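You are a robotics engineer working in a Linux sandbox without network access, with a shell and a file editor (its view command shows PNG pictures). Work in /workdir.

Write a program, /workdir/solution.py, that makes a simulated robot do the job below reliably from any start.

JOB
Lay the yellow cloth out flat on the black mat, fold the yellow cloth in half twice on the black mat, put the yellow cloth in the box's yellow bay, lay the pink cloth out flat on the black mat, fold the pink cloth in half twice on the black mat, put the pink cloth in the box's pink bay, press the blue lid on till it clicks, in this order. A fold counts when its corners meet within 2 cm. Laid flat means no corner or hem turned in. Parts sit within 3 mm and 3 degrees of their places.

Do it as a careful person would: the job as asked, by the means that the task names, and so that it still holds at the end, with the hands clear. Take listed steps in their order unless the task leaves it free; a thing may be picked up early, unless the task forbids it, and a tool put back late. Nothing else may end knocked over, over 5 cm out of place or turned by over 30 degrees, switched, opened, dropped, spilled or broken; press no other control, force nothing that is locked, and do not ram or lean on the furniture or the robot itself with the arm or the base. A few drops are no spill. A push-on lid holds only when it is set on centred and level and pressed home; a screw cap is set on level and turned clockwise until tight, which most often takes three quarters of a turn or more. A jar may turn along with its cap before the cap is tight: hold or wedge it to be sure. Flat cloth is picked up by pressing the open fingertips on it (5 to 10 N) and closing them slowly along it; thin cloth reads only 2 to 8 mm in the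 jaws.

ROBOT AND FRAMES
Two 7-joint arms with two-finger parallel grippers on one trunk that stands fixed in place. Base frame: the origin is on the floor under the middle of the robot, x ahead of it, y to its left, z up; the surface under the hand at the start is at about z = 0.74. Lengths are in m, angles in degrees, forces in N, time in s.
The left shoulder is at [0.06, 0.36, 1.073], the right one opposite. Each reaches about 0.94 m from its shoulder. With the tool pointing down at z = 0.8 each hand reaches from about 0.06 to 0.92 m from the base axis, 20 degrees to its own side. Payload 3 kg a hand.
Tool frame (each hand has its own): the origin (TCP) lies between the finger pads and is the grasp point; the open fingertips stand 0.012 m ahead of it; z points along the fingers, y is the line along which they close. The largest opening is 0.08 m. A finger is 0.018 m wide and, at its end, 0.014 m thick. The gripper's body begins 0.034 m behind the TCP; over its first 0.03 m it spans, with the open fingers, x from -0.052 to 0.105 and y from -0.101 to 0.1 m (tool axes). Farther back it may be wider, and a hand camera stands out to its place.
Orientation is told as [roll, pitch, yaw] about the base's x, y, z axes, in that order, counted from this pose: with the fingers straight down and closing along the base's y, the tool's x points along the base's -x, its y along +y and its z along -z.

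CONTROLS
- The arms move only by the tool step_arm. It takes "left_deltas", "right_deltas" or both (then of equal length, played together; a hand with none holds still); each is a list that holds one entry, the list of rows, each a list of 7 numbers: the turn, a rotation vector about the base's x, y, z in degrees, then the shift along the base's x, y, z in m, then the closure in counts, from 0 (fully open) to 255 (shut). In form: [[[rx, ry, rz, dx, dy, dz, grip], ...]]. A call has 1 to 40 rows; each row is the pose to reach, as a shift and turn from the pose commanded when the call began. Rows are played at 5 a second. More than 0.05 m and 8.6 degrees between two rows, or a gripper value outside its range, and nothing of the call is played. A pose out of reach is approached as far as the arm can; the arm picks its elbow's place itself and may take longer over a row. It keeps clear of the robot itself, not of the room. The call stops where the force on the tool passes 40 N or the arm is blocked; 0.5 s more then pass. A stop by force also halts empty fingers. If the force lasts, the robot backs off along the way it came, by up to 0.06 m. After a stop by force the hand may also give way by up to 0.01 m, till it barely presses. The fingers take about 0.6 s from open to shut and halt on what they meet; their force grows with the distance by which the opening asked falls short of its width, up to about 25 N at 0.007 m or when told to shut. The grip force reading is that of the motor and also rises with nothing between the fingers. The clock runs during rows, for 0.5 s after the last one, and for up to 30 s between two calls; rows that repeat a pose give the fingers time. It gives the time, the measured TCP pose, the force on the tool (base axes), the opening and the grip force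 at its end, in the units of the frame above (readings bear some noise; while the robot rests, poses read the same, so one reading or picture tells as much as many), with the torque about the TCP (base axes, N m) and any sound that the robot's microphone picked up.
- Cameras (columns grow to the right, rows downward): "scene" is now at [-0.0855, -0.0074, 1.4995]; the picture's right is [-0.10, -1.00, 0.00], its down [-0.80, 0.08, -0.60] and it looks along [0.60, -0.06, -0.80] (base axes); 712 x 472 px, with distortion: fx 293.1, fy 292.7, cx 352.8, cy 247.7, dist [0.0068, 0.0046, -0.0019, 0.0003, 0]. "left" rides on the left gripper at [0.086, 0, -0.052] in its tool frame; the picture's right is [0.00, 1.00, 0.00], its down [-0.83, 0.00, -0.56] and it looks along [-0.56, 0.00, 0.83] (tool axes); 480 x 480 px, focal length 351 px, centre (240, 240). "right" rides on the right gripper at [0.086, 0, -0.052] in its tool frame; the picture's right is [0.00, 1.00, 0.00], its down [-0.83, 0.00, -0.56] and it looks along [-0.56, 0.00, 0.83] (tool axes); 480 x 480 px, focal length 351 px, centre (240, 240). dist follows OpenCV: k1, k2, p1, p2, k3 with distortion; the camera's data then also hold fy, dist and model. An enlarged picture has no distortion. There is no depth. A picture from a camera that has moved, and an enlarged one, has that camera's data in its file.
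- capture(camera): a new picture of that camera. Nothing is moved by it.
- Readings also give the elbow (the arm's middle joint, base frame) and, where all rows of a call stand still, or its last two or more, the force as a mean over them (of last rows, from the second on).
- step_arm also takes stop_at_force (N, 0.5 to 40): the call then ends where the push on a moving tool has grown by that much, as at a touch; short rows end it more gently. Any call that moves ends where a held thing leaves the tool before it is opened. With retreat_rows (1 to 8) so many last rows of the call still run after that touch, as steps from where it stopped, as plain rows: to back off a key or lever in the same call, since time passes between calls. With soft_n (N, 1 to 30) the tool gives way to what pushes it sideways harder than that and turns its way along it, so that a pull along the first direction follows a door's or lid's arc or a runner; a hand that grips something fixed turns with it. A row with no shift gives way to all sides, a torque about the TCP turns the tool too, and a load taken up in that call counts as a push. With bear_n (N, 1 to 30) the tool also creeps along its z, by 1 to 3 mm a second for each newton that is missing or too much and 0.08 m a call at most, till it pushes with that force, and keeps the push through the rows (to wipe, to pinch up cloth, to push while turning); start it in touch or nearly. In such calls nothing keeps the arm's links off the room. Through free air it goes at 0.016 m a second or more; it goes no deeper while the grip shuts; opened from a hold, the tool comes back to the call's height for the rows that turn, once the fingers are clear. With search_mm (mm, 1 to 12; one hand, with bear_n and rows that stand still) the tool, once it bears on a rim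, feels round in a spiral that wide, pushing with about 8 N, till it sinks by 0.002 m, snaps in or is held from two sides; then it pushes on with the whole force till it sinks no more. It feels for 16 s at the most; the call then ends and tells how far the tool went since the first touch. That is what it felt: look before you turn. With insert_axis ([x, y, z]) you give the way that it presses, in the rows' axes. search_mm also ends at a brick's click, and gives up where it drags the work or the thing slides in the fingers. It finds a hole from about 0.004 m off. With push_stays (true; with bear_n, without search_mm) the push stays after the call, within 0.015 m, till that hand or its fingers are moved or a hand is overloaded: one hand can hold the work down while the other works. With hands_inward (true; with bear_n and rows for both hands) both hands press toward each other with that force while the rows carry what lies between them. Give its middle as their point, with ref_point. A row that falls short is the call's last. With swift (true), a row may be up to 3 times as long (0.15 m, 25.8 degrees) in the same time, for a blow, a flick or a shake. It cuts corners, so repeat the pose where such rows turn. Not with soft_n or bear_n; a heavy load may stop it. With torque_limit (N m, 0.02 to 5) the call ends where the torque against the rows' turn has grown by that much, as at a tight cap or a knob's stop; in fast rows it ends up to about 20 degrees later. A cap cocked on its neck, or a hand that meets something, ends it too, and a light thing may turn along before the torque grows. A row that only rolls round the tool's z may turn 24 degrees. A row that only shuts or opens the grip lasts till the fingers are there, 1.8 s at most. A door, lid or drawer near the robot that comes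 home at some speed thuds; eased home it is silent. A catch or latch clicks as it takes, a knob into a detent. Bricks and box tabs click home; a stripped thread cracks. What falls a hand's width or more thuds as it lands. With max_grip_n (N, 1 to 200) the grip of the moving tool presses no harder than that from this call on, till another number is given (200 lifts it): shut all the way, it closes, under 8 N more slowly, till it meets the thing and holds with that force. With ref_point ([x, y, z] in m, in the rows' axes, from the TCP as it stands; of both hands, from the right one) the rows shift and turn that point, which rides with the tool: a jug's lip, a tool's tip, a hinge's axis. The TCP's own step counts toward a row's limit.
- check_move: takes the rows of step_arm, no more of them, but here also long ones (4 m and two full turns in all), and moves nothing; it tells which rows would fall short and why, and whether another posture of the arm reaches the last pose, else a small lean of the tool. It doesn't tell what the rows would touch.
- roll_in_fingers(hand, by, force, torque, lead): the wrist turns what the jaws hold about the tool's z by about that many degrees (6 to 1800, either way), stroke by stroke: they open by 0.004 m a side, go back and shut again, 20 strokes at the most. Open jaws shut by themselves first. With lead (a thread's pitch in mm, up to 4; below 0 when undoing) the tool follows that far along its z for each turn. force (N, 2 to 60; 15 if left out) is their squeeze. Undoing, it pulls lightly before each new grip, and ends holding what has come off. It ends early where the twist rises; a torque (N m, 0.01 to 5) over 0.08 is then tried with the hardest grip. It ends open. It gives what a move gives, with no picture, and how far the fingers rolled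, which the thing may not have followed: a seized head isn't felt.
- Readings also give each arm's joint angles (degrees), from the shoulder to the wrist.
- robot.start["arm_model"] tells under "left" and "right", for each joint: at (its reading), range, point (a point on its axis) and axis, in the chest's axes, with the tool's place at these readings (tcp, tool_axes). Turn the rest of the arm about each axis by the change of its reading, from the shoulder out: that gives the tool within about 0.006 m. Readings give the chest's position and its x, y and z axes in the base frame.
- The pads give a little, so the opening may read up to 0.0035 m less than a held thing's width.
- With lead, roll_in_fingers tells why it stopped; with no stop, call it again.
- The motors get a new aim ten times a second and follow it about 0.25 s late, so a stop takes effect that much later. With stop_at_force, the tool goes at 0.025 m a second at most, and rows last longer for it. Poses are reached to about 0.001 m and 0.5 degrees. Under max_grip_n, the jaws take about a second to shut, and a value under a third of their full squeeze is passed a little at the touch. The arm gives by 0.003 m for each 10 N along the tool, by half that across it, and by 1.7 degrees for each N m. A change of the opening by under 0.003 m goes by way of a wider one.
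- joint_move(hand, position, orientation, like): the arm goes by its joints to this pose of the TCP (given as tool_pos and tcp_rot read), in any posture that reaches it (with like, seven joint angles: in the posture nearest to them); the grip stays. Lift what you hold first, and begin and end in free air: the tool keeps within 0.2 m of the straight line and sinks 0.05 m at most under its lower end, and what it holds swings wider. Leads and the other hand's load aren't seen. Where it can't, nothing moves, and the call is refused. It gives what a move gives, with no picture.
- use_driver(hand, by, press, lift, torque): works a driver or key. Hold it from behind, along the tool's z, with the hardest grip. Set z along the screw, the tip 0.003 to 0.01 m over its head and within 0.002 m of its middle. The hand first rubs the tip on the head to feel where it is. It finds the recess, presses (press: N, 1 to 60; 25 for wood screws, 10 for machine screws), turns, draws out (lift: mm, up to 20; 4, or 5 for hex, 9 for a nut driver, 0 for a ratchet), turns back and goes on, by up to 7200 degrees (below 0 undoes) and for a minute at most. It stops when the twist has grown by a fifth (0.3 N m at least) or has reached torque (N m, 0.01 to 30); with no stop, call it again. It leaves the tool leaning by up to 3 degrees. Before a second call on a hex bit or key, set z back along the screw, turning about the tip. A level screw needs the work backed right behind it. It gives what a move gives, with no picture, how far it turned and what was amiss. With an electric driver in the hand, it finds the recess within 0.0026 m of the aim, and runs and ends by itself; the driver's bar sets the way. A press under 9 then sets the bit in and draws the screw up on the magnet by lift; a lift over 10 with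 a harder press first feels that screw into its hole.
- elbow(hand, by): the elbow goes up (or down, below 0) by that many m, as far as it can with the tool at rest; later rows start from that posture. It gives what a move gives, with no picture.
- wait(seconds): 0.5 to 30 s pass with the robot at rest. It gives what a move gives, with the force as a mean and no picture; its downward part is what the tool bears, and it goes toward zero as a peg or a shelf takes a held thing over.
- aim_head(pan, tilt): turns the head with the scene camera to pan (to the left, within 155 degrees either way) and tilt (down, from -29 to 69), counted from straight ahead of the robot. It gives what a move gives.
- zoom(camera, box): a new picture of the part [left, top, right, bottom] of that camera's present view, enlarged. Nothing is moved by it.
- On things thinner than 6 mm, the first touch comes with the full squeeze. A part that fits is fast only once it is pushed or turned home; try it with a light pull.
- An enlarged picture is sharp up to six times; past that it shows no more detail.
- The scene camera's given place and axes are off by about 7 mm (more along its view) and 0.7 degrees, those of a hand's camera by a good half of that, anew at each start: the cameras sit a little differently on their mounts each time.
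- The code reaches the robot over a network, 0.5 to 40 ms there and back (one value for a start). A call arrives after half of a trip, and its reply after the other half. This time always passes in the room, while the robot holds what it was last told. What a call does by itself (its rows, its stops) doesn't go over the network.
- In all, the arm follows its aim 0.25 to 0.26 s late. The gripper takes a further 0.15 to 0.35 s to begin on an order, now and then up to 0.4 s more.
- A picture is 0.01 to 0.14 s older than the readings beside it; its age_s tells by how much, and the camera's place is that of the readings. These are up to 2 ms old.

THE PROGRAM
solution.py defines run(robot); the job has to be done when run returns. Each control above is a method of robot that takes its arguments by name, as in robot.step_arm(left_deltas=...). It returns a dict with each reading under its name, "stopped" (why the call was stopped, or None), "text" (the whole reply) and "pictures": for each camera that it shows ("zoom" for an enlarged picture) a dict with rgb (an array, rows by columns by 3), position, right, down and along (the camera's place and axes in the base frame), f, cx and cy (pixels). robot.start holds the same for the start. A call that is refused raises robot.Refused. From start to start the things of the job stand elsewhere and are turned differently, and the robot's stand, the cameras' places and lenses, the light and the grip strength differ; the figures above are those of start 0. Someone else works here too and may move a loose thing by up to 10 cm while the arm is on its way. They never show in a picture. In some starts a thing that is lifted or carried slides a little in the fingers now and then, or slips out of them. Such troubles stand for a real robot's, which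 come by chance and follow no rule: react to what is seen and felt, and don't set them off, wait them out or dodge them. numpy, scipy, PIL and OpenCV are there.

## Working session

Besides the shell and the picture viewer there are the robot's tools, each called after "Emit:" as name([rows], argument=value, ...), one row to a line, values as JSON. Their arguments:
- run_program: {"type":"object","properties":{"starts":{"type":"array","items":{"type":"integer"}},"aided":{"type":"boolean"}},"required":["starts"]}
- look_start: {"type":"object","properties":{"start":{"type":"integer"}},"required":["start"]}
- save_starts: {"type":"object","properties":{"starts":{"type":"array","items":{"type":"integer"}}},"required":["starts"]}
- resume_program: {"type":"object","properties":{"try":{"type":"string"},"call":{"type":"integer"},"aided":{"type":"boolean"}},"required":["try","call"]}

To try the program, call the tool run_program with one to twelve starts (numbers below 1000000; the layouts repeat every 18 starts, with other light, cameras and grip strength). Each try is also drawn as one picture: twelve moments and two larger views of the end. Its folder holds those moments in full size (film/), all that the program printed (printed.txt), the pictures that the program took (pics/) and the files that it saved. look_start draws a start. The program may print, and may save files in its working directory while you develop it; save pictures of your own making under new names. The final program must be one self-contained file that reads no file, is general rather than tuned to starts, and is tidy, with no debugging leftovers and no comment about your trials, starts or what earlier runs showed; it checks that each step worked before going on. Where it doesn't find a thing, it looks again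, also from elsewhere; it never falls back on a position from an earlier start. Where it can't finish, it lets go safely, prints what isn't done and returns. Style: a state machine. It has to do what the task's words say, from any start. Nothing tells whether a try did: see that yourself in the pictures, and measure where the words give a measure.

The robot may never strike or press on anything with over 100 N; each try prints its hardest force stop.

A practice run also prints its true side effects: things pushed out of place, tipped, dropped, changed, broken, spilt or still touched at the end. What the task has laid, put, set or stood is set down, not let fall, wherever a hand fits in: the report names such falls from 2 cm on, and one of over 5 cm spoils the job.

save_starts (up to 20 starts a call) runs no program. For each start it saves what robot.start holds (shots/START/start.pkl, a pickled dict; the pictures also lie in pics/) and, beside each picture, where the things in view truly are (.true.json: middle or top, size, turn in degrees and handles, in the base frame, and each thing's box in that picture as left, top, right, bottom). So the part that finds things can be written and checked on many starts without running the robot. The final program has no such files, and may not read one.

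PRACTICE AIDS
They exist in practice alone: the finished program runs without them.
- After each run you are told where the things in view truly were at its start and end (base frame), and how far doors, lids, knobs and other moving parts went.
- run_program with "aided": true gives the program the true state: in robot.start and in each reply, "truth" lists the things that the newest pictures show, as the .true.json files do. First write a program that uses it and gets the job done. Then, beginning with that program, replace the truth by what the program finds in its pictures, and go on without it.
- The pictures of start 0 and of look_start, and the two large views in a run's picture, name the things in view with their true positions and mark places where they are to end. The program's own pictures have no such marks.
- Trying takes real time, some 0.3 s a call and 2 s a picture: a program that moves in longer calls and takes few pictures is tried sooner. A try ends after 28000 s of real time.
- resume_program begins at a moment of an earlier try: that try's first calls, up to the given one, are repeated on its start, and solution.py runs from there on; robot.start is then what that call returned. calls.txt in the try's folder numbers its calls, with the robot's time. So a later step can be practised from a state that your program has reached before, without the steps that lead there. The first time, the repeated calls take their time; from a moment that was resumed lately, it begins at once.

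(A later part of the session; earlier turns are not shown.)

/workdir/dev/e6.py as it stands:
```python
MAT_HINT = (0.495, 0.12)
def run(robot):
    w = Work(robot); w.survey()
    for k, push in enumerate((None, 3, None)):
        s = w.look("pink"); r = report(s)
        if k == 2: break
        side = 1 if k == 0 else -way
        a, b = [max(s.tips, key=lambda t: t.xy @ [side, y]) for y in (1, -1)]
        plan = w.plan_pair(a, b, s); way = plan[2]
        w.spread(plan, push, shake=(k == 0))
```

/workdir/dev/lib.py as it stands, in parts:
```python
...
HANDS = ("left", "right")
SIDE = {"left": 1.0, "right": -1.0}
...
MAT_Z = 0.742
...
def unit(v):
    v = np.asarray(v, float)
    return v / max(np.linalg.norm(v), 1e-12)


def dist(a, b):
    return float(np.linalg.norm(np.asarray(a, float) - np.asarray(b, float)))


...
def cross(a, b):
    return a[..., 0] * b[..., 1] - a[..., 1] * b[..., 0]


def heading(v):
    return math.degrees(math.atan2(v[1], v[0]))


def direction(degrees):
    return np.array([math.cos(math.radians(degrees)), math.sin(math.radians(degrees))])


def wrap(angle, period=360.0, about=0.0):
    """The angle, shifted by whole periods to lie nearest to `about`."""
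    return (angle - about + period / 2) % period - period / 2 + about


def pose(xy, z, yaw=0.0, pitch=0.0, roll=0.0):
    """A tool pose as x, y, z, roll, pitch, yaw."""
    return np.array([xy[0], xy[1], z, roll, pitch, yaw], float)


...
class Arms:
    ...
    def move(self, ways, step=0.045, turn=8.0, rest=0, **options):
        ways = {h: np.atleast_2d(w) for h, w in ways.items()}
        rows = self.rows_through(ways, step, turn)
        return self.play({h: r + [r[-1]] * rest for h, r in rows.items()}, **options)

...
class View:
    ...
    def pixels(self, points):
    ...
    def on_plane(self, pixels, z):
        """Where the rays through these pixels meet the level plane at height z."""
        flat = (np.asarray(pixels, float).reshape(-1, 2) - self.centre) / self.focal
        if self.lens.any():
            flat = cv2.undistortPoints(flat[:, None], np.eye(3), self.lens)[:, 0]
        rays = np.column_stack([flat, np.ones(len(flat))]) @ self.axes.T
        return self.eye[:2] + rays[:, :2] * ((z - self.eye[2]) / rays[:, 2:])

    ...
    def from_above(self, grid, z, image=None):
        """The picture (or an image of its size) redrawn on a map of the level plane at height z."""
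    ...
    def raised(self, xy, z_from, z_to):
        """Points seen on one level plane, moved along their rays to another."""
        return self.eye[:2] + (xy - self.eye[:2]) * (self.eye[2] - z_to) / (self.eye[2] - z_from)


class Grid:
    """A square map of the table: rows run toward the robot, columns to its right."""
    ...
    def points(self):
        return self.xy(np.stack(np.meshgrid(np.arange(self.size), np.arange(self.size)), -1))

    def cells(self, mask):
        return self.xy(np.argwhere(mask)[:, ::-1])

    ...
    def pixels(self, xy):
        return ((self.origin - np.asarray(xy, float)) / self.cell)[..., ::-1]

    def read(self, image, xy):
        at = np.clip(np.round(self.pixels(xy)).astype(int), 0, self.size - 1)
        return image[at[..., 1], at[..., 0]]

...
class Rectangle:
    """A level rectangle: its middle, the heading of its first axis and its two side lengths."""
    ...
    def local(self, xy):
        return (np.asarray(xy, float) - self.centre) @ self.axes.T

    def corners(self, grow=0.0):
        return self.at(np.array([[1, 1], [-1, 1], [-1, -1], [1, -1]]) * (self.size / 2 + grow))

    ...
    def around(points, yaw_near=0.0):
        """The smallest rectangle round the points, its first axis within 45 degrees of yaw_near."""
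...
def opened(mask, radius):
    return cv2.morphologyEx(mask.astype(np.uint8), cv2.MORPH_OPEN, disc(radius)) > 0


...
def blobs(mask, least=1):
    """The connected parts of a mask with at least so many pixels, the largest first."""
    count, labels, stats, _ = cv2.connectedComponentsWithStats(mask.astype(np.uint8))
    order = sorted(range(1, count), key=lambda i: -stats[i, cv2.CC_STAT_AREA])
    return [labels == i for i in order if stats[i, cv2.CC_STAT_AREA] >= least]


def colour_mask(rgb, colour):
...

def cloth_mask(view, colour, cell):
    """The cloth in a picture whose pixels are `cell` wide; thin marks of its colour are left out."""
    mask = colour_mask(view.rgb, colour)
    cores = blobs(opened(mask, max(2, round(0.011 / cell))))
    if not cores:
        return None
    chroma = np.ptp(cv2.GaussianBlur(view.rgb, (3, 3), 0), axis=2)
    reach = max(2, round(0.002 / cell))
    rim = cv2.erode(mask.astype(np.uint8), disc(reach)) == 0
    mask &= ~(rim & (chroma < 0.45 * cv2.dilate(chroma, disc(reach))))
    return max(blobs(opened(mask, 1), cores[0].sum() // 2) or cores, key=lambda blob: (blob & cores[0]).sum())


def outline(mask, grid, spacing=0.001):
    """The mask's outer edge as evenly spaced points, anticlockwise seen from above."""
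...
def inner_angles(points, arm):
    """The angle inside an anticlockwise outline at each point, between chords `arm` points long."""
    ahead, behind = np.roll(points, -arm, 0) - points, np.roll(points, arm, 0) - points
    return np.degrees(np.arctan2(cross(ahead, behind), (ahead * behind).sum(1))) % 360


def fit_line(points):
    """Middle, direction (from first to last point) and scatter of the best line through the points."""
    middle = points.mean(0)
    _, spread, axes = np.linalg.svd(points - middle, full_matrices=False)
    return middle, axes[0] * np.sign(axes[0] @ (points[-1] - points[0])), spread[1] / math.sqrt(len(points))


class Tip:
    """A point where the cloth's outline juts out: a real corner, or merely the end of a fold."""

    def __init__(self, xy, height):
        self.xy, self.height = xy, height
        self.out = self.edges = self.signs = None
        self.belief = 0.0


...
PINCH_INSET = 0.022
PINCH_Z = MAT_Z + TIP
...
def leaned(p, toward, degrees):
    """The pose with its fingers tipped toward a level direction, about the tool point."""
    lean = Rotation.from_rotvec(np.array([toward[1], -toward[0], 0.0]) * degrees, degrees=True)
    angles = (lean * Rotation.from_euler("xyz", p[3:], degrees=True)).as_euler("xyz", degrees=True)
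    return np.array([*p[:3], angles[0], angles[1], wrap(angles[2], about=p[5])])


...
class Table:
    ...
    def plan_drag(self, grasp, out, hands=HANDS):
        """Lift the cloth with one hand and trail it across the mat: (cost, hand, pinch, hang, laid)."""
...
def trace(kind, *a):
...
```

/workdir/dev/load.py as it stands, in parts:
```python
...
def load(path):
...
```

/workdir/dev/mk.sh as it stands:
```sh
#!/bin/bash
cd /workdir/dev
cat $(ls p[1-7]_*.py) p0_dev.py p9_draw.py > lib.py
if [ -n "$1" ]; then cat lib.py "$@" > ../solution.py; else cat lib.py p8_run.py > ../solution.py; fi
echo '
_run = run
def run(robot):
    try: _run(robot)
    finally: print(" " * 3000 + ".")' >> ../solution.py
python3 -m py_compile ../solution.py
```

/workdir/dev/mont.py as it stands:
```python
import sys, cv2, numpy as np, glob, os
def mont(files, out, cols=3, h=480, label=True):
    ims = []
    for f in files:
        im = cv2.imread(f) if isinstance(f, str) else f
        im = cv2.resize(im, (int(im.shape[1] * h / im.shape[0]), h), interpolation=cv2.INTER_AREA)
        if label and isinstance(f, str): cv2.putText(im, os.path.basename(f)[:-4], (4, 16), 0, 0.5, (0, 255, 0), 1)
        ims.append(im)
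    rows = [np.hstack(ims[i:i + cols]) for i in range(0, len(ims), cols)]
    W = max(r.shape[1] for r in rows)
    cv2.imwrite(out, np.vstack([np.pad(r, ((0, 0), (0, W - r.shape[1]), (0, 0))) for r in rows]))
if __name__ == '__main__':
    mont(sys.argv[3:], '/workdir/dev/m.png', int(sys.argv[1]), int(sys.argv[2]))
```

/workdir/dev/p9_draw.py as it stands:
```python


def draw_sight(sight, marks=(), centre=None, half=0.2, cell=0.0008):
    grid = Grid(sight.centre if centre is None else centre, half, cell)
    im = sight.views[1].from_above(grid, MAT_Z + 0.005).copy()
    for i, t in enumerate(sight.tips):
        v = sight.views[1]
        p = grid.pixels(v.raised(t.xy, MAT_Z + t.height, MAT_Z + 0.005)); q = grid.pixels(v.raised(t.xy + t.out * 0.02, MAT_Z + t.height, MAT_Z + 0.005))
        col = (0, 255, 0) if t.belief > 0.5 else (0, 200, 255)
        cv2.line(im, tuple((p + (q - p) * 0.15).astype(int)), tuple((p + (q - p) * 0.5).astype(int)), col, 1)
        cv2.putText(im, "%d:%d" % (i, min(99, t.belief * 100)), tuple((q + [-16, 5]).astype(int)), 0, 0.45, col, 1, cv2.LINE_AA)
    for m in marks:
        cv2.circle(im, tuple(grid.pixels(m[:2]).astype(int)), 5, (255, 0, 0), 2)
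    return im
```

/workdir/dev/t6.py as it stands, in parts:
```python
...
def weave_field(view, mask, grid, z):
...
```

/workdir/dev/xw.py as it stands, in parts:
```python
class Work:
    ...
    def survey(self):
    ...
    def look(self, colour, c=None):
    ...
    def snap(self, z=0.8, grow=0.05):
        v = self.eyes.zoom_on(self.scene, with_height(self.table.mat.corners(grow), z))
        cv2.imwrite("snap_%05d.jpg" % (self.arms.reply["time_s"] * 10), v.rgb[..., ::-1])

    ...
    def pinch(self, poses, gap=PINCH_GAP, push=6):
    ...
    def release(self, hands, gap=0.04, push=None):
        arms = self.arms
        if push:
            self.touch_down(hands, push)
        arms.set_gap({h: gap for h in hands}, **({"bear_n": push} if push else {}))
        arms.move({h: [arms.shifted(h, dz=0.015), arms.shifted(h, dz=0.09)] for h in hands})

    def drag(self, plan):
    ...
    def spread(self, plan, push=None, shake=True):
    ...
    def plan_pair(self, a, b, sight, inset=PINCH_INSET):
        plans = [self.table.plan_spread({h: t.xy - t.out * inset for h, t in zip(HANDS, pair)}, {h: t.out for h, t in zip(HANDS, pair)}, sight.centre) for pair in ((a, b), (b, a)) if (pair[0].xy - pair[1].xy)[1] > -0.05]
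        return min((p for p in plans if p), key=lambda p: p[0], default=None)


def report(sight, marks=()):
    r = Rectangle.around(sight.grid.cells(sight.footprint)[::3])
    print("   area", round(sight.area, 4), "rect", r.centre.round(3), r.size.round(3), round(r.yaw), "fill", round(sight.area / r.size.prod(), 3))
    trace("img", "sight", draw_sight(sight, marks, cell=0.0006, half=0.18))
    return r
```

View /workdir/runs/009_start16/film.png

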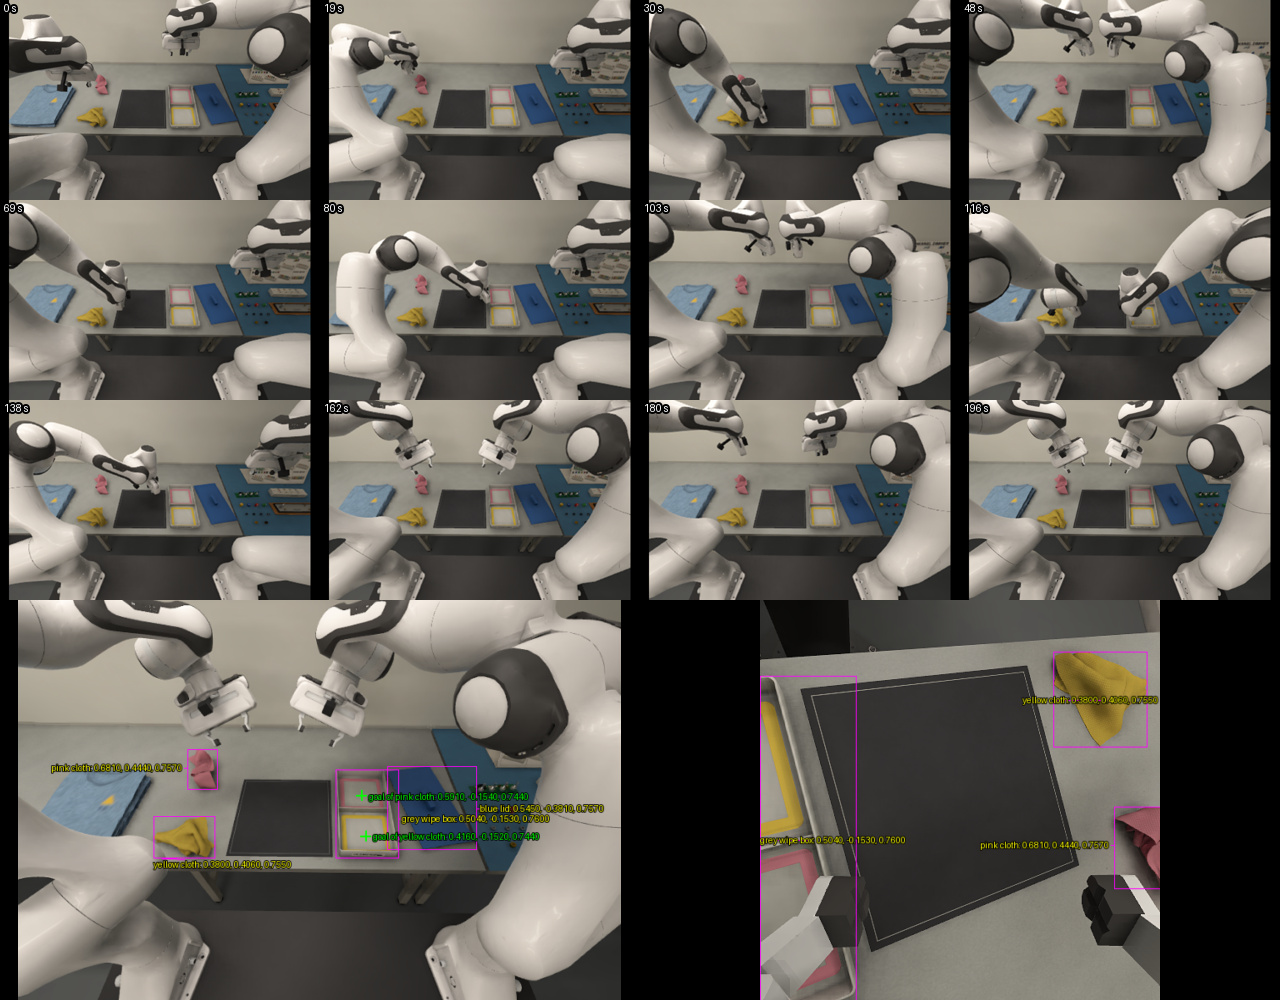

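```bash
cd /workdir/dev; cp p2_cloth.py old_p2.txt; python3 - <<'E'
s=open('p2_cloth.py').read()
head=s[:s.index('class Tip:')]
new='''def weave_field(grey, core, cell):
    """The threads' direction at every second pixel of a map, as a complex number of four times its heading."""
    mean = cv2.GaussianBlur(grey * core, (0, 0), 3) / (cv2.GaussianBlur(core, (0, 0), 3) + 1e-6)
    fine = np.clip(grey - mean, -0.06, 0.06) * core
    x = np.arange(-16, 17) * cell
    bell = np.exp(-0.5 * (x / 0.003) ** 2)
    total, moment = 1e-12, 0.0
    for angle in np.radians(np.arange(0, 180, 15)):
        down, right = (bell * np.exp(2j * np.pi * x * c / WEAVE_PERIOD) for c in (np.cos(angle), np.sin(angle)))
        rr, ii, ri, ir = (cv2.sepFilter2D(fine, -1, a, b)[::2, ::2] for a, b in (
            (right.real, down.real), (right.imag, down.imag), (right.real, down.imag), (right.imag, down.real)))
        power = cv2.GaussianBlur((rr - ii) ** 2 + (ri + ir) ** 2, (0, 0), 3) ** 2
        total, moment = total + power, moment - power * np.exp(4j * angle)
    return moment / total


class Rim:
    """The cloth's outline in one view. Hems run with the weave and stay bright; folds are shaded."""

    HEIGHT = 0.005

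    def __init__(self, view, mask, grid):
        z = MAT_Z + self.HEIGHT
        self.view = view
        self.inside = view.from_above(grid, z, mask) > 127
        self.grey = np.log(view.from_above(grid, z).astype(np.float32).sum(2) + 10)
        self.depth = cv2.distanceTransform(self.inside.astype(np.uint8), cv2.DIST_L2, 3) * grid.cell
        self.field = weave_field(self.grey, (self.depth > 0.0013).astype(np.float32), grid.cell)
        self.points = outline(self.inside, grid)
        self.sharpness = inner_angles(self.points, 5)
        tangent = np.roll(self.points, -6, 0) - np.roll(self.points, 6, 0)
        self.course = np.arctan2(tangent[:, 1], tangent[:, 0])
        inward = np.column_stack([-np.sin(self.course), np.cos(self.course)])
        at = np.clip(grid.pixels(self.points + 0.005 * inward), 0, grid.size - 1).astype(int) // 2
        self.weave = self.field[at[:, 1], at[:, 0]]
        deep, shallow = (np.mean([grid.read(self.grey, self.points + d * inward) for d in depths], 0)
                         for depths in ((0.006, 0.007, 0.008, 0.009), (0.0013, 0.0018, 0.0023)))
        self.shade = np.clip((ndimage.gaussian_filter1d(deep - shallow, 3, mode="wrap") - 0.02) / 0.08, 0, 1)

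    def index_of(self, tip):
        seen = self.view.raised(tip.xy, MAT_Z + tip.height, MAT_Z + self.HEIGHT)
        return int(np.argmin(np.linalg.norm(self.points - seen, axis=1) * 12000 + self.sharpness))

    def agreement(self, part, course):
        """1 where the weave runs along the course, -1 where it runs on the bias."""
        return float((self.weave[part] * np.exp(-4j * course)).real.mean())

    def corner_signs(self, tip):
        """Angle and bluntness of a tip, and the lesser agreement and greater shade of its two edges."""
        k = self.index_of(tip)
        arms = [(k + sense * np.arange(26)) % len(self.points) for sense in (1, -1)]
        ahead, behind = (heading(fit_line(self.points[arm[2:]])[1]) for arm in arms)
        (first, u, _), (second, v, _) = (fit_line(self.points[arm[3:13]]) for arm in arms)
        bluntness = 0.005
        if abs(cross(u, v)) > 0.2:
            meeting = first + u * cross(second - first, v) / cross(u, v)
            bluntness = min(np.linalg.norm(self.points - meeting, axis=1).min(), bluntness)
        agreement = min(self.agreement(arm[6:], math.radians(c)) for arm, c in zip(arms, (ahead, behind)))
        return (behind - ahead) % 360, bluntness, agreement, max(self.shade[arm[9:]].mean() for arm in arms)

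    def edge_signs(self, a, b):
        """Length, agreement with the weave, shade and bulge of the outline from tip a anticlockwise to tip b."""
        first, last = self.index_of(a), self.index_of(b)
        part = (first + np.arange(max((last - first) % len(self.points), 40))) % len(self.points)
        chord = unit(b.xy - a.xy)
        bulge = np.abs(cross(chord, self.points[part] - self.points[first])).max()
        length = np.linalg.norm(np.diff(self.points[np.append(part[::20], last)], axis=0), axis=1).sum()
        part = part[15:-15]
        return (length, self.agreement(part, math.radians(heading(chord))), self.agreement(part, self.course[part]),
                self.shade[part].mean(), bulge)


class Tip:
    """A point where the cloth's outline juts out: a real corner, or merely the end of a fold."""

    def __init__(self, xy, height):
        self.xy, self.height = xy, height
        self.out = None
        self.belief = 0.0


class Sight:
    """A cloth as two views from different places show it."""

    def __init__(self, views, colour):
        self.views, self.colour = views, colour
        self.masks, seen = [], []
        for view in views:
            mask = cloth_mask(view, colour, (view.eye[2] - MAT_Z) / view.focal[0])
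            self.masks.append(mask.astype(np.uint8) * 255)
            seen.append(view.on_plane(np.argwhere(mask)[::50, ::-1], MAT_Z))
        low, high = np.vstack(seen).min(0), np.vstack(seen).max(0)
        self.grid = Grid((low + high) / 2, min(max(high - low) / 2, 0.35) + 0.02, 0.0005)
        self.cover = np.any([self.slice(self.grid, h) for h in (0.001, 0.004, 0.008, 0.012, 0.017, 0.023)], 0)
        self.footprint = self.slice(self.grid, 0.002)
        self.area = self.footprint.sum() * self.grid.cell ** 2
        self.cells = self.grid.cells(self.cover)[::7]
        self.centre = self.cells.mean(0)

    def slice(self, grid, height):
        """Where both views allow cloth at this height over the mat."""
        first, second = (v.from_above(grid, MAT_Z + height, m) > 127 for v, m in zip(self.views, self.masks))
        return first & second

    def locate(self, view, xy):
        """The tip that one view shows at xy, at the height where it best fits the other view."""
        heights = np.arange(0.0, 0.05, 0.0007)
        places = [view.raised(xy, MAT_Z + Rim.HEIGHT, MAT_Z + height) for height in heights]
        misfits = []
        for place, height in zip(places, heights):
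            grid = Grid(place, 0.007, 0.0005)
            first, second = (v.from_above(grid, MAT_Z + height, m) for v, m in zip(self.views, self.masks))
            misfits.append(cv2.absdiff(first, second).mean() / 255 + 0.5 * height)
        best = int(np.argmin(misfits))
        return Tip(places[best], heights[best])

    @functools.cached_property
    def rims(self):
        return [Rim(view, mask, self.grid) for view, mask in zip(self.views, self.masks)]

    @functools.cached_property
    def tips(self):
        found = []
        for rim in self.rims:
            angles = (rim.sharpness + inner_angles(rim.points, 14)) / 2
            peaks = (angles == ndimage.minimum_filter1d(angles, 21, mode="wrap")) & (angles < 148)
            found += [(angles[k], rim.view, rim.points[k]) for k in np.flatnonzero(peaks)]
        tips = []
        for _, view, xy in sorted(found, key=lambda f: f[0]):
            tip = self.locate(view, xy)
            near = self.cells[np.linalg.norm(self.cells - tip.xy, axis=1) < 0.03]
            if len(near) and all(dist(tip.xy, other.xy) > 0.015 for other in tips):
                tip.out = unit(tip.xy - near.mean(0))
                tip.belief = corner_belief(*np.mean([rim.corner_signs(tip) for rim in self.rims], 0))
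                tips.append(tip)
        return tips

    def edges(self):
        """Pairs of tips, anticlockwise, each with how much it looks like a whole hem."""
        for a, b in itertools.permutations(self.tips, 2):
            if 0.11 < dist(a.xy, b.xy) < 0.3:
                signs = np.mean([rim.edge_signs(a, b) for rim in self.rims], 0)
                yield hem_belief(*signs) * (0.6 + 0.4 * a.belief) * (0.6 + 0.4 * b.belief), a, b


def corner_belief(angle, bluntness, agreement, shade):
    score = 0.5 - max(abs(angle - 90) - 8, 0) / 12 - (bluntness - 0.001) / 0.0007 + 2.5 * agreement - 2.0 * shade
    return 1 / (1 + math.exp(-score))


def hem_belief(length, along_chord, along_rim, shade, bulge):
    return float(np.interp(length, [0.10, 0.15, 0.23, 0.275, 0.32], [0.2, 0.55, 1.0, 1.0, 0.0])
                 * np.interp(0.6 * along_chord + 0.4 * along_rim, [-0.5, 0.0, 0.8], [0.0, 0.3, 1.0])
                 * (1 - 0.5 * shade) * np.interp(bulge, [0.02, 0.07], [1.0, 0.0]))
'''
head=head.replace("def cloth_mask(","WEAVE_PERIOD = 0.0033\n\n\ndef cloth_mask(",1)
open('p2_cloth.py','w').write(head+new)
open('p9_draw.py','w').write('''

def draw_sight(sight, marks=(), centre=None, half=0.2, cell=0.0008, edges=()):
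    grid = Grid(sight.centre if centre is None else centre, half, cell)
    v = sight.views[1]
    im = v.from_above(grid, MAT_Z + 0.005).copy()
    at = lambda t, d=0.0: grid.pixels(v.raised(t.xy + t.out * d, MAT_Z + t.height, MAT_Z + 0.005))
    for i, t in enumerate(sight.tips):
        p, q = at(t), at(t, 0.02)
        col = (0, 255, 0) if t.belief > 0.5 else (0, 200, 255)
        cv2.line(im, tuple((p + (q - p) * 0.15).astype(int)), tuple((p + (q - p) * 0.5).astype(int)), col, 1)
        cv2.putText(im, "%d" % min(99, t.belief * 100), tuple((q + [-9, 5]).astype(int)), 0, 0.5, col, 1, cv2.LINE_AA)
    for k, (val, a, b) in enumerate(sorted(edges, key=lambda e: -e[0])[:2]):
        col = [(0, 0, 255), (255, 255, 255)][k]
        cv2.line(im, tuple(at(a).astype(int)), tuple(at(b).astype(int)), col, 1, cv2.LINE_AA)
        cv2.putText(im, "%d" % (val * 100), tuple(((at(a) + at(b)) / 2).astype(int)), 0, 0.7, col, 2, cv2.LINE_AA)
    for m in marks:
        cv2.circle(im, tuple(grid.pixels(m[:2]).astype(int)), 5, (255, 0, 0), 2)
    cv2.putText(im, "%d" % (sight.area * 1e4), (5, grid.size - 8), 0, 0.8, (0, 255, 255), 2, cv2.LINE_AA)
    return im
''')
E
./mk.sh xw.py e6.py; cat > t7.py <<'E'
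from load import *
from lib import *
import sys,glob,time
from multiprocessing import Pool
from mont import mont
def one(f):
    cv2.setNumThreads(1)
    d=load(f); s=Sight(d['views'],d['colour'])
    return draw_sight(s,edges=list(s.edges()))[...,::-1].copy()
fs=[f for a in sys.argv[3:] for f in sorted(glob.glob(a))]
t=time.time()
with Pool(2) as p: ims=p.map(one,fs)
print(time.time()-t)
mont(ims,'m.png',int(sys.argv[1]),int(sys.argv[2]))
E
python3 t7.py 6 320 '../runs/007_start*/0[2-9]_sight.pkl'
```

```text
36.80149269104004
```

View /workdir/dev/m.png

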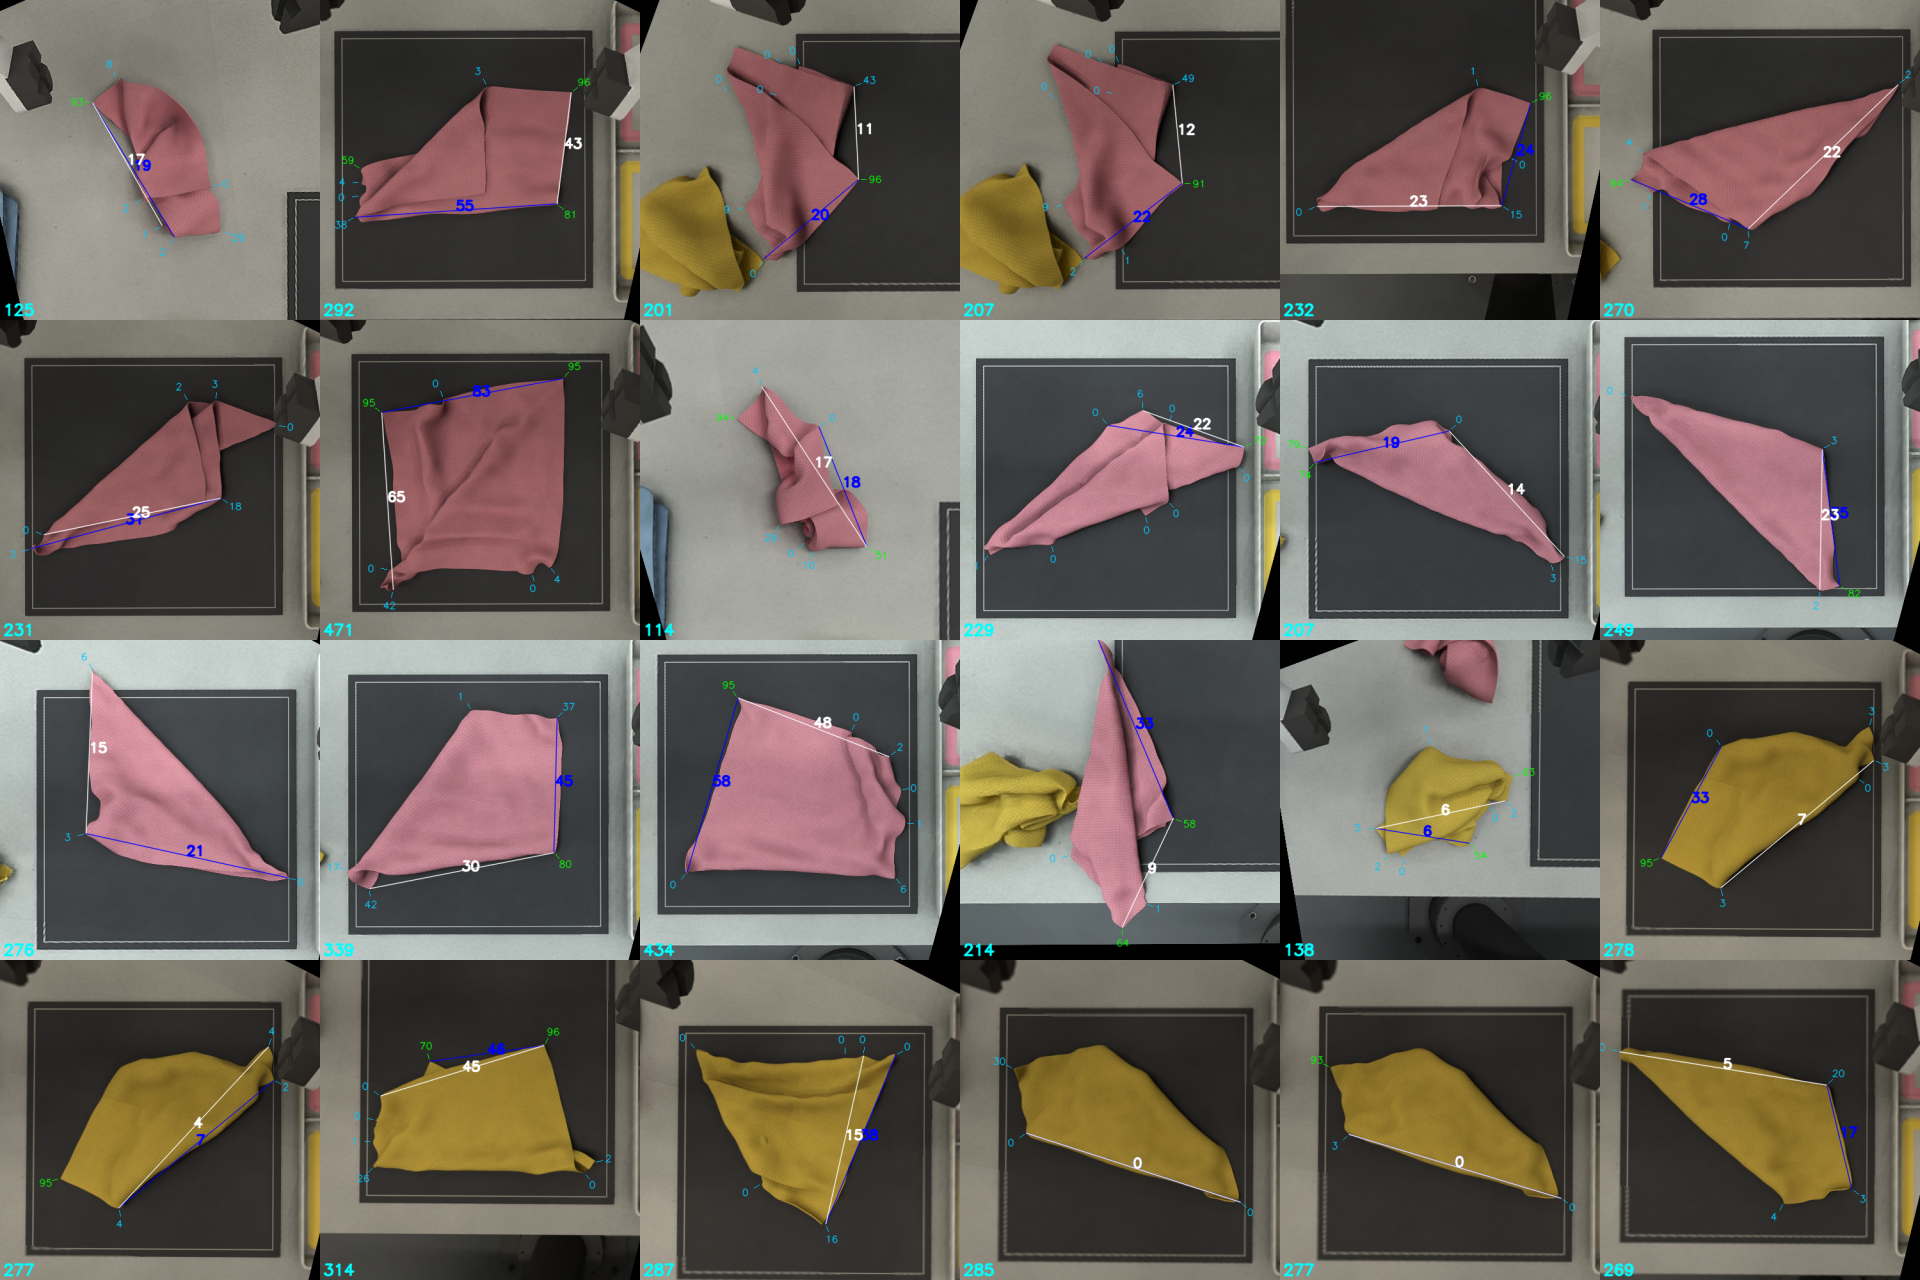

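```bash
cd /workdir/dev; python3 - <<'E'
s=open('p2_cloth.py').read()
s=s.replace("""            angles = (rim.sharpness + inner_angles(rim.points, 14)) / 2
            peaks = (angles == ndimage.minimum_filter1d(angles, 21, mode="wrap")) & (angles < 148)
            found += [(angles[k], rim.view, rim.points[k]) for k in np.flatnonzero(peaks)]
        tips = []
        for _, view, xy in sorted(found, key=lambda f: f[0]):
""","""            fine = (rim.sharpness + inner_angles(rim.points, 14)) / 2
            for angles, apart in ((fine, 0.015), (inner_angles(rim.points, 30), 0.03)):
                peaks = (angles == ndimage.minimum_filter1d(angles, 21, mode="wrap")) & (angles < 150)
                found += [(apart, angles[k], rim.view, rim.points[k]) for k in np.flatnonzero(peaks)]
        tips = []
        for apart, _, view, xy in sorted(found, key=lambda f: f[:2]):
""").replace("dist(tip.xy, other.xy) > 0.015 for other","dist(tip.xy, other.xy) > apart for other")
open('p2_cloth.py','w').write(s)
E
cat > xf.py <<'E'

def choose(w, sight, held, force_drag=False):
    options = []
    edges = list(sight.edges())
    for value, a, b in edges:
        if held and all(min(dist(t.xy, p) for p in held) < 0.045 for t in (a, b)): value *= 0.4
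        if value > 0.18 and dist(a.xy, b.xy) > 0.125: options.append((value, a, b))
    best = None
    for value, a, b in sorted(options, key=lambda o: -o[0])[:5]:
        if force_drag or (best and value < best[0]): break
        plan = w.plan_pair(a, b, sight)
        print("   option %.2f" % value, a.xy.round(3), b.xy.round(3), plan and round(plan[0], 2))
        if plan and (best is None or value * (1 - 0.15 * plan[0]) > best[0]): best = (value * (1 - 0.15 * plan[0]), plan)
    if best: return "spread", best[1], edges
    for t in sorted(sight.tips, key=lambda t: -(t.belief + 2 * dist(t.xy, sight.centre)) + 0.7 * any(dist(t.xy, p) < 0.045 for p in held)):
        plan = w.table.plan_drag(t.xy - t.out * PINCH_INSET, t.out)
        if plan: return "drag", plan, edges

def corners_of(sight, r):
    return [min(sight.tips, key=lambda t: dist(t.xy, c)) for c in r.corners()]

def flatten(w, colour, c=None, cycles=9):
    held = []; pushes = itertools.cycle([None, 3])
    for it in range(cycles):
        sight = w.look(colour, c); c = None
        r = Rectangle.around(sight.grid.cells(sight.footprint)[::3])
        cs = corners_of(sight, r)
        flat = r.size.min() > 0.21 and sight.area / r.size.prod() > 0.88 and max(dist(t.xy, p) for t, p in zip(cs, r.corners())) < 0.022
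        print("   area", round(sight.area, 4), "rect", r.centre.round(3), r.size.round(3), round(r.yaw), "fill", round(sight.area / r.size.prod(), 3), [round(dist(t.xy, p), 3) for t, p in zip(cs, r.corners())], [round(t.belief, 2) for t in cs])
        if flat:
            trace("img", "sight", draw_sight(sight)); print("FLAT", it); return sight
        kind, plan, edges = choose(w, sight, held); print("CYCLE", it, kind)
        trace("img", "sight", draw_sight(sight, [plan[2]] if kind == "drag" else list(plan[1].values()), edges=edges))
        if kind == "drag":
            w.drag(plan); held = [w.arms.aim[plan[1]][:2]]
        else:
            push = next(pushes) if sight.area > 0.038 else None; print("   push", push)
            w.spread(plan, push); held = [w.arms.aim[h][:2] for h in HANDS]

def facing(centre, phi, span, z, lean=0.0):
    out = direction(90 + phi)
    return {h: leaned(pose(centre + SIDE[h] * out * span / 2, z, phi - SIDE[h] * 90), -SIDE[h] * out, lean) for h in HANDS}

def hang_fold(w, ends, half, phi1, way, gap=0.04, inset=0.012, push=None):
    arms = w.arms
    a, b = sorted(ends, key=lambda p: -p[1])
    phi, span, centre = wrap(heading(a - b) - 90), dist(a, b) - 2 * inset, (a + b) / 2
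    lean = 15 if span < 0.15 else 0
    print("FOLD phi", round(phi), "span", round(span, 3))
    w.pinch(facing(centre, phi, span, PINCH_Z + 0.009 * math.sin(math.radians(lean)), lean), gap)
    go = way * direction(phi1); c = w.table.mat.centre
    top = PINCH_Z + half + 0.02
    arms.move({h: facing(centre, phi, span, top, lean)[h] for h in HANDS}, step=0.03)
    w.snap()
    start = c - go * (half / 2 + 0.05)
    seq = [facing(centre + (start - centre) * k / 6, phi + (phi1 - phi) * k / 6, span, top, lean) for k in range(1, 7)]
    arms.move({h: [s[h] for s in seq] for h in HANDS}, rest=3)
    w.snap()
    seq = [facing(c + go * (half / 2 - 0.018), phi1, span, PINCH_Z + 0.016, lean), facing(c + go * (half / 2 - 0.006), phi1, span, PINCH_Z + 0.006, lean)]
    arms.move({h: [s[h] for s in seq] for h in HANDS}, step=0.025)
    w.snap()
    w.release(HANDS, gap=0.03, push=push)

def midline(sight, r, axis):
    pts = outline(sight.footprint, sight.grid); loc = r.local(pts)
    ends = []
    for s in (1, -1):
        k = np.argmin(np.abs(loc[:, 1 - axis]) + (s * loc[:, axis] < 0))
        ends.append(pts[k])
    return ends

def heap_place(w, colour):
    g = Grid((0.55, 0.3), 0.45, 0.003)
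    return g.points[blobs(opened(colour_mask(w.scene.from_above(g, 0.76), colour), 4))[0]].mean(0)
E
cat > e7.py <<'E'
def run(robot):
    w = Work(robot); w.survey(); mat = w.table.mat
    colour = "yellow" if round(mat.centre[0] * 20 - 0.9) % 2 == 0 else "pink"
    s = flatten(w, colour, heap_place(w, colour))
    if not s: return
    r = Rectangle.around(s.grid.cells(s.footprint)[::3])
    hang_fold(w, midline(s, r, 1), 0.12, 60, 1)
    s = w.look(colour); r = report(s)
    hang_fold(w, midline(s, r, int(np.argmin(r.size))), 0.12, 0, -1)
    s = w.look(colour); r = report(s)
E
./mk.sh xw.py xf.py e7.py
```

```text
(no output)
```

Emit:
run_program(starts=[3,5,4,16])

```text
start 3: the program crashed; ended at 73 s after 58 calls; force stops 2, the hardest at 40 N; side effects: none; picture: runs/010_start3/film.png
truly, at the start (base frame, m): yellow cloth middle [0.513, 0.248, 0.76]; black mat top [0.595, -0.03, 0.742], turned -90.0 degrees; box's yellow bay top [0.517, -0.305, 0.744], turned -90.0 degrees; pink cloth middle [0.773, 0.309, 0.759]; box's pink bay top [0.692, -0.305, 0.744], turned -90.0 degrees; blue lid middle [0.615, -0.546, 0.757], turned -101.0 degrees; grey wipe box middle [0.605, -0.305, 0.76], turned -90.0 degrees; folded work t-shirt middle [0.625, 0.628, 0.769], turned -89.0 degrees; folded work t-shirt middle [0.621, 0.618, 0.749], turned -91.0 degrees
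truly, at the end (base frame, m): yellow cloth middle [0.513, 0.248, 0.76]; black mat top [0.595, -0.03, 0.742], turned -90.0 degrees; box's yellow bay top [0.517, -0.305, 0.744], turned -90.0 degrees; pink cloth middle [0.656, 0.06, 0.749]; box's pink bay top [0.692, -0.305, 0.744], turned -90.0 degrees; blue lid middle [0.615, -0.546, 0.757], turned -101.0 degrees; grey wipe box middle [0.605, -0.305, 0.76], turned -90.0 degrees
                                                                                                                                                                                                                                                                                                                                                                                                                                                                                                                                                                                                                                                                                                                                                                                                                                                                                                                                                                                                                                                                                                                                                                                                                        .
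Traceback (most recent call last):
  File "solution.py", line 1067, in run
    try: _run(robot)
         ~~~~^^^^^^^
  File "solution.py", line 1057, in run
    s = flatten(w, colour, heap_place(w, colour))
  File "solution.py", line 1017, in flatten
    w.spread(plan, push); held = [w.arms.aim[h][:2] for h in HANDS]
    ~~~~~~~~^^^^^^^^^^^^
  File "solution.py", line 957, in spread
    self.pinch(pinches)
    ~~~~~~~~~~^^^^^^^^^
  File "solution.py", line 921, in pinch
    arms.play({h: [p + [0, 0, dz, 0, 0, 0] for dz in (0.045, 0.024, 0.014, 0.009)] for h, p in poses.items()})
    ~~~~~~~~~^^^^^^^^^^^^^^^^^^^^^^^^^^^^^^^^^^^^^^^^^^^^^^^^^^^^^^^^^^^^^^^^^^^^^^^^^^^^^^^^^^^^^^^^^^^^^^^^^
  File "solution.py", line 130, in play
    self.reply = self.robot.step_arm(**deltas, **options)
                 ~~~~~~~~~~~~~~~~~~~^^^^^^^^^^^^^^^^^^^^^
Refused: row 1 steps farther than a row can; nothing moved

start 5: the program ran to its end; ended at 153 s after 125 calls; force stops 2, the hardest at 40 N; side effects: none; picture: runs/010_start5/film.png
truly, at the start (base frame, m): yellow cloth middle [0.465, 0.298, 0.761]; black mat top [0.545, 0.02, 0.742], turned -90.0 degrees; box's yellow bay top [0.467, -0.255, 0.744], turned -90.0 degrees; pink cloth middle [0.687, 0.281, 0.758]; box's pink bay top [0.642, -0.255, 0.744], turned -90.0 degrees; blue lid middle [0.563, -0.49, 0.757], turned 86.0 degrees; grey wipe box middle [0.555, -0.255, 0.76], turned -90.0 degrees
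truly, at the end (base frame, m): yellow cloth middle [0.561, 0.047, 0.752]; black mat top [0.545, 0.02, 0.742], turned -90.0 degrees; box's yellow bay top [0.467, -0.255, 0.744], turned -90.0 degrees; pink cloth middle [0.687, 0.281, 0.758]; box's pink bay top [0.642, -0.255, 0.744], turned -90.0 degrees; blue lid middle [0.563, -0.49, 0.757], turned 86.0 degrees; grey wipe box middle [0.555, -0.255, 0.76], turned -90.0 degrees
                                                                                                                                                                                                                                                                                                                                                                                                                                                                                                                                                                                                                                                                                                                                                                                                                                                                                                                                                                                                                                                                                                                                                                                                                                                                                                                                                                                                                                                                                                                                                                                                                                                                                                                                                                                                                                                                                                                                                                                                                                              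                                                                                                                                                                                                                                                                                                                                                                                                                                                                                                                                                    .

start 4: the program ran to its end; ended at 254 s after 182 calls; force stops 2, the hardest at 40 N; side effects: none; picture: runs/010_start4/film.png
truly, at the start (base frame, m): yellow cloth middle [0.571, 0.36, 0.76]; black mat top [0.645, 0.07, 0.742], turned -90.0 degrees; box's yellow bay top [0.567, -0.205, 0.744], turned -90.0 degrees; pink cloth middle [0.795, 0.372, 0.757]; box's pink bay top [0.742, -0.205, 0.744], turned -90.0 degrees; blue lid middle [0.743, -0.412, 0.757], turned -85.0 degrees; grey wipe box middle [0.655, -0.205, 0.76], turned -90.0 degrees
truly, at the end (base frame, m): yellow cloth middle [0.606, 0.003, 0.75]; black mat top [0.645, 0.07, 0.742], turned -90.0 degrees; box's yellow bay top [0.567, -0.205, 0.744], turned -90.0 degrees; pink cloth middle [0.795, 0.372, 0.757]; box's pink bay top [0.742, -0.205, 0.744], turned -90.0 degrees; blue lid middle [0.743, -0.412, 0.757], turned -85.0 degrees; grey wipe box middle [0.655, -0.205, 0.76], turned -90.0 degrees
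                                                                                                                                                                                                                                                                                                                                                                                                                                                                                                                                                                                                                                                                                                                                                                                                                                                                                                                                                                                                                                                                                                                                                                                                                                                                                                                                                                                                                                                                                                                                                                                                                                                                                                                                                                                                                                                                                                                                                                                                                                                                                                                                                                                                                                                                                                                                                                                                                                                                                                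                                                                                                  .

start 16: the program ran to its end; ended at 266 s after 172 calls; force stops 0; side effects: none; picture: runs/010_start16/film.png
truly, at the start (base frame, m): yellow cloth middle [0.393, 0.409, 0.758]; black mat top [0.495, 0.12, 0.742], turned -90.0 degrees; box's yellow bay top [0.417, -0.155, 0.744], turned -90.0 degrees; pink cloth middle [0.681, 0.445, 0.758]; box's pink bay top [0.592, -0.155, 0.744], turned -90.0 degrees; blue lid middle [0.545, -0.381, 0.757], turned 100.0 degrees; grey wipe box middle [0.505, -0.155, 0.76], turned -90.0 degrees
truly, at the end (base frame, m): yellow cloth middle [0.392, 0.408, 0.757]; black mat top [0.495, 0.12, 0.742], turned -90.0 degrees; box's yellow bay top [0.417, -0.155, 0.744], turned -90.0 degrees; pink cloth middle [0.475, 0.112, 0.752]; box's pink bay top [0.592, -0.155, 0.744], turned -90.0 degrees; blue lid middle [0.545, -0.381, 0.757], turned 100.0 degrees; grey wipe box middle [0.505, -0.155, 0.76], turned -90.0 degrees; yellow knob middle [0.515, -0.565, 0.749], turned -160.0 degrees; ring nut middle [0.44, -0.575, 0.744], turned -90.0 degrees; blue knob middle [0.515, -0.617, 0.749], turned -110.0 degrees; thumb nut middle [0.375, -0.61, 0.746], turned -90.0 degrees; ring nut middle [0.44, -0.622, 0.744], turned -90.0 degrees; ring nut middle [0.44, -0.669, 0.744], turned -90.0 degrees; red knob middle [0.515, -0.669, 0.749], turned -50.0 degrees; thumb nut middle [0.375, -0.67, 0.746], turned -90.0 degrees; dimmer board middle [0.615, -0.645, 0.764], turned -86.0 degrees
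                                                                                                                                                                                                                                                                                                                                                                                                                                                                                                                                                                                                                                                                                                                                                                                                                                                                                                                                                                                                                                                                                                                                                                                                                                                                                                                                                                                                                                                                                                                                                                                                                                                                                                                                                                                                                                                                                                                                                                                                                                                                                                                                                                                                                                                                                                                                                                                                                                                                                                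                                                                                                  .
```

```bash
cd /workdir/runs; sed -i 's/finally: print(" " \* 3000 + ".")/finally: print("\\n" * 14)/' ../dev/mk.sh; python3 ../dev/mont.py 7 285 010_start{3,5,4,16}/*sight.jpg; for s in 3 5 4 16; do echo == $s; grep -v '^   \. \|^saved\|option\|STATE' 010_start$s/printed.txt | cut -c1-150 | head -50 | tr '\n' ';' | tr -s ' '; echo; done
```

```text
== 3
== 5
calib mat [ 0.5455 0.0205 -0.0115 0.3103] rms 0.21 [100, 98, 75, 96, 100] [-11.7, -1.5, 6.2, -18.7, -13.9, 9.1, 3.0, 3.2, 4.2, 2.0, 7.6, 18.1, -1.9,; area 0.0146 rect [0.461 0.309] [0.177 0.123] -39 fill 0.669 [0.039, 0.025, 0.053, 0.007] [0.02, 0.1, 0.01, 0.66];CYCLE 0 drag; widths [0.0028]; area 0.0218 rect [0.574 0.02 ] [0.132 0.286] 29 fill 0.575 [0.074, 0.025, 0.051, 0.081] [0.0, 0.1, 0.0, 0.0];CYCLE 1 spread; push None; widths [0.0028, 0.0025]; span 0.28160783014681956 True; area 0.0273 rect [0.519 0.028] [0.171 0.269] -1 fill 0.594 [0.166, 0.005, 0.009, 0.098] [0.0, 0.0, 0.03, 0.16];CYCLE 2 spread; push None; widths [0.0026, 0.0025]; span 0.20360245578086725 True; area 0.051 rect [0.553 0.025] [0.245 0.233] -4 fill 0.891 [0.01, 0.012, 0.003, 0.003] [0.0, 0.77, 0.95, 0.0];FLAT 3;FOLD phi -4 span 0.193; widths [0.0034, 0.0029]; area 0.0317 rect [0.527 0.022] [0.271 0.134] -31 fill 0.868;FOLD phi -31 span 0.105; widths [0.0026, 0.0025]; area 0.0192 rect [0.56 0.047] [0.155 0.164] -5 fill 0.756; ;
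== 4
calib mat [0.6454 0.0688 0.0025 0.3082] rms 0.30 [100, 100, 100, 99, 100] [1.6, -10.1, -6.2, -0.2, -8.4, -0.7, 0.2, 1.4, -0.9, -6.6, 4.9, -2.7, -3.1, ; area 0.0161 rect [0.574 0.37 ] [0.223 0.109] -38 fill 0.664 [0.05, 0.039, 0.015, 0.043] [0.1, 0.98, 0.1, 0.09];CYCLE 0 drag; widths [0.0028]; area 0.026 rect [0.669 0.07 ] [0.153 0.337] 16 fill 0.503 [0.151, 0.002, 0.029, 0.124] [0.0, 0.0, 0.88, 0.88];CYCLE 1 drag; widths [0.003]; area 0.0282 rect [0.667 0.076] [0.142 0.336] 44 fill 0.59 [0.049, 0.055, 0.013, 0.131] [0.94, 0.02, 0.0, 0.0];CYCLE 2 drag; widths [0.003]; area 0.0323 rect [0.669 0.065] [0.172 0.331] 11 fill 0.569 [0.171, 0.001, 0.055, 0.089] [0.0, 0.0, 0.06, 0.24];CYCLE 3 drag; widths [0.004]; area 0.0212 rect [0.647 0.038] [0.108 0.291] 34 fill 0.673 [0.037, 0.061, 0.051, 0.053] [0.27, 0.93, 0.01, 0.03];CYCLE 4 drag; widths [0.0027]; area 0.029 rect [0.638 0.057] [0.149 0.36 ] 40 fill 0.541 [0.027, 0.122, 0.133, 0.016] [0.01, 0.01, 0.01, 0.01];CYCLE 5 spread; push None; widths [0.0028, 0.0004]; span 0.3 False; area 0.0255 rect [0.691 0.139] [0.325 0.128] 8 fill 0.614 [0.005, 0.002, 0.129, 0.083] [0.38, 0.0, 0.0, 0.0];CYCLE 6 drag; widths [0.0025]; area 0.0275 rect [0.642 0.073] [0.151 0.347] 10 fill 0.523 [0.008, 0.143, 0.11, 0.022] [0.05, 0.05, 0.65, 0.4];CYCLE 7 spread; push None; widths [0.0025, 0.0018]; span 0.20080159361917424 True; area 0.0476 rect [0.645 0.051] [0.247 0.229] -2 fill 0.842 [0.013, 0.001, 0.032, 0.005] [0.8, 0.0, 0.08, 0.76];CYCLE 8 spread; push None; widths [0.0027, 0.0025]; span 0.2001024987350233 True; ;
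== 16
calib mat [0.4949 0.1197 0.0008 0.3068] rms 0.20 [100, 100, 100, 100, 97] [-0.8, 2.6, 5.3, -6.5, 2.7, 0.4, 1.8, -2.1, -5.3, 2.8, 4.3, -2.7, -6.0, 3.7,; area 0.0126 rect [0.7 0.448] [0.226 0.082] 27 fill 0.68 [0.01, 0.028, 0.016, 0.043] [0.96, 0.03, 0.28, 0.06];CYCLE 0 drag; widths [0.0031]; area 0.0272 rect [0.519 0.121] [0.132 0.345] 18 fill 0.598 [0.125, 0.007, 0.035, 0.077] [0.01, 0.01, 0.07, 0.47];CYCLE 1 drag; widths [0.0021]; area 0.0264 rect [0.484 0.109] [0.148 0.334] 16 fill 0.535 [0.06, 0.064, 0.135, 0.013] [0.0, 0.04, 0.01, 0.01];CYCLE 2 spread; push None; widths [0.0011, 0.0031]; span 0.3 False; area 0.018 rect [0.516 0.047] [0.335 0.094] 14 fill 0.57 [0.025, 0.031, 0.063, 0.049] [0.0, 0.03, 0.03, 0.03];CYCLE 3 drag; widths [0.0027]; area 0.0209 rect [0.495 0.128] [0.109 0.345] 43 fill 0.554 [0.008, 0.059, 0.016, 0.093] [0.01, 0.0, 0.02, 0.02];CYCLE 4 drag; widths [0.002]; area 0.0164 rect [0.496 0.161] [0.114 0.181] -19 fill 0.791 [0.032, 0.042, 0.007, 0.011] [0.0, 0.0, 0.88, 0.49];CYCLE 5 drag; widths [0.0061]; area 0.015 rect [0.447 0.077] [0.115 0.202] -10 fill 0.646 [0.003, 0.018, 0.031, 0.039] [0.08, 0.01, 0.16, 0.02];CYCLE 6 drag; widths [0.0029]; area 0.0293 rect [0.491 0.125] [0.158 0.322] 9 fill 0.573 [0.038, 0.092, 0.137, 0.001] [0.01, 0.02, 0.23, 0.0];CYCLE 7 spread; push None; widths [0.003, 0.0007]; span 0.3 False; area 0.022 rect [0.531 0.197] [0.321 0.105] -11 fill 0.653 [0.074, 0.053, 0.018, 0.006] [0.02, 0.01, 0.03, 0.01];CYCLE 8 drag; widths [0.0063]; ;
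```

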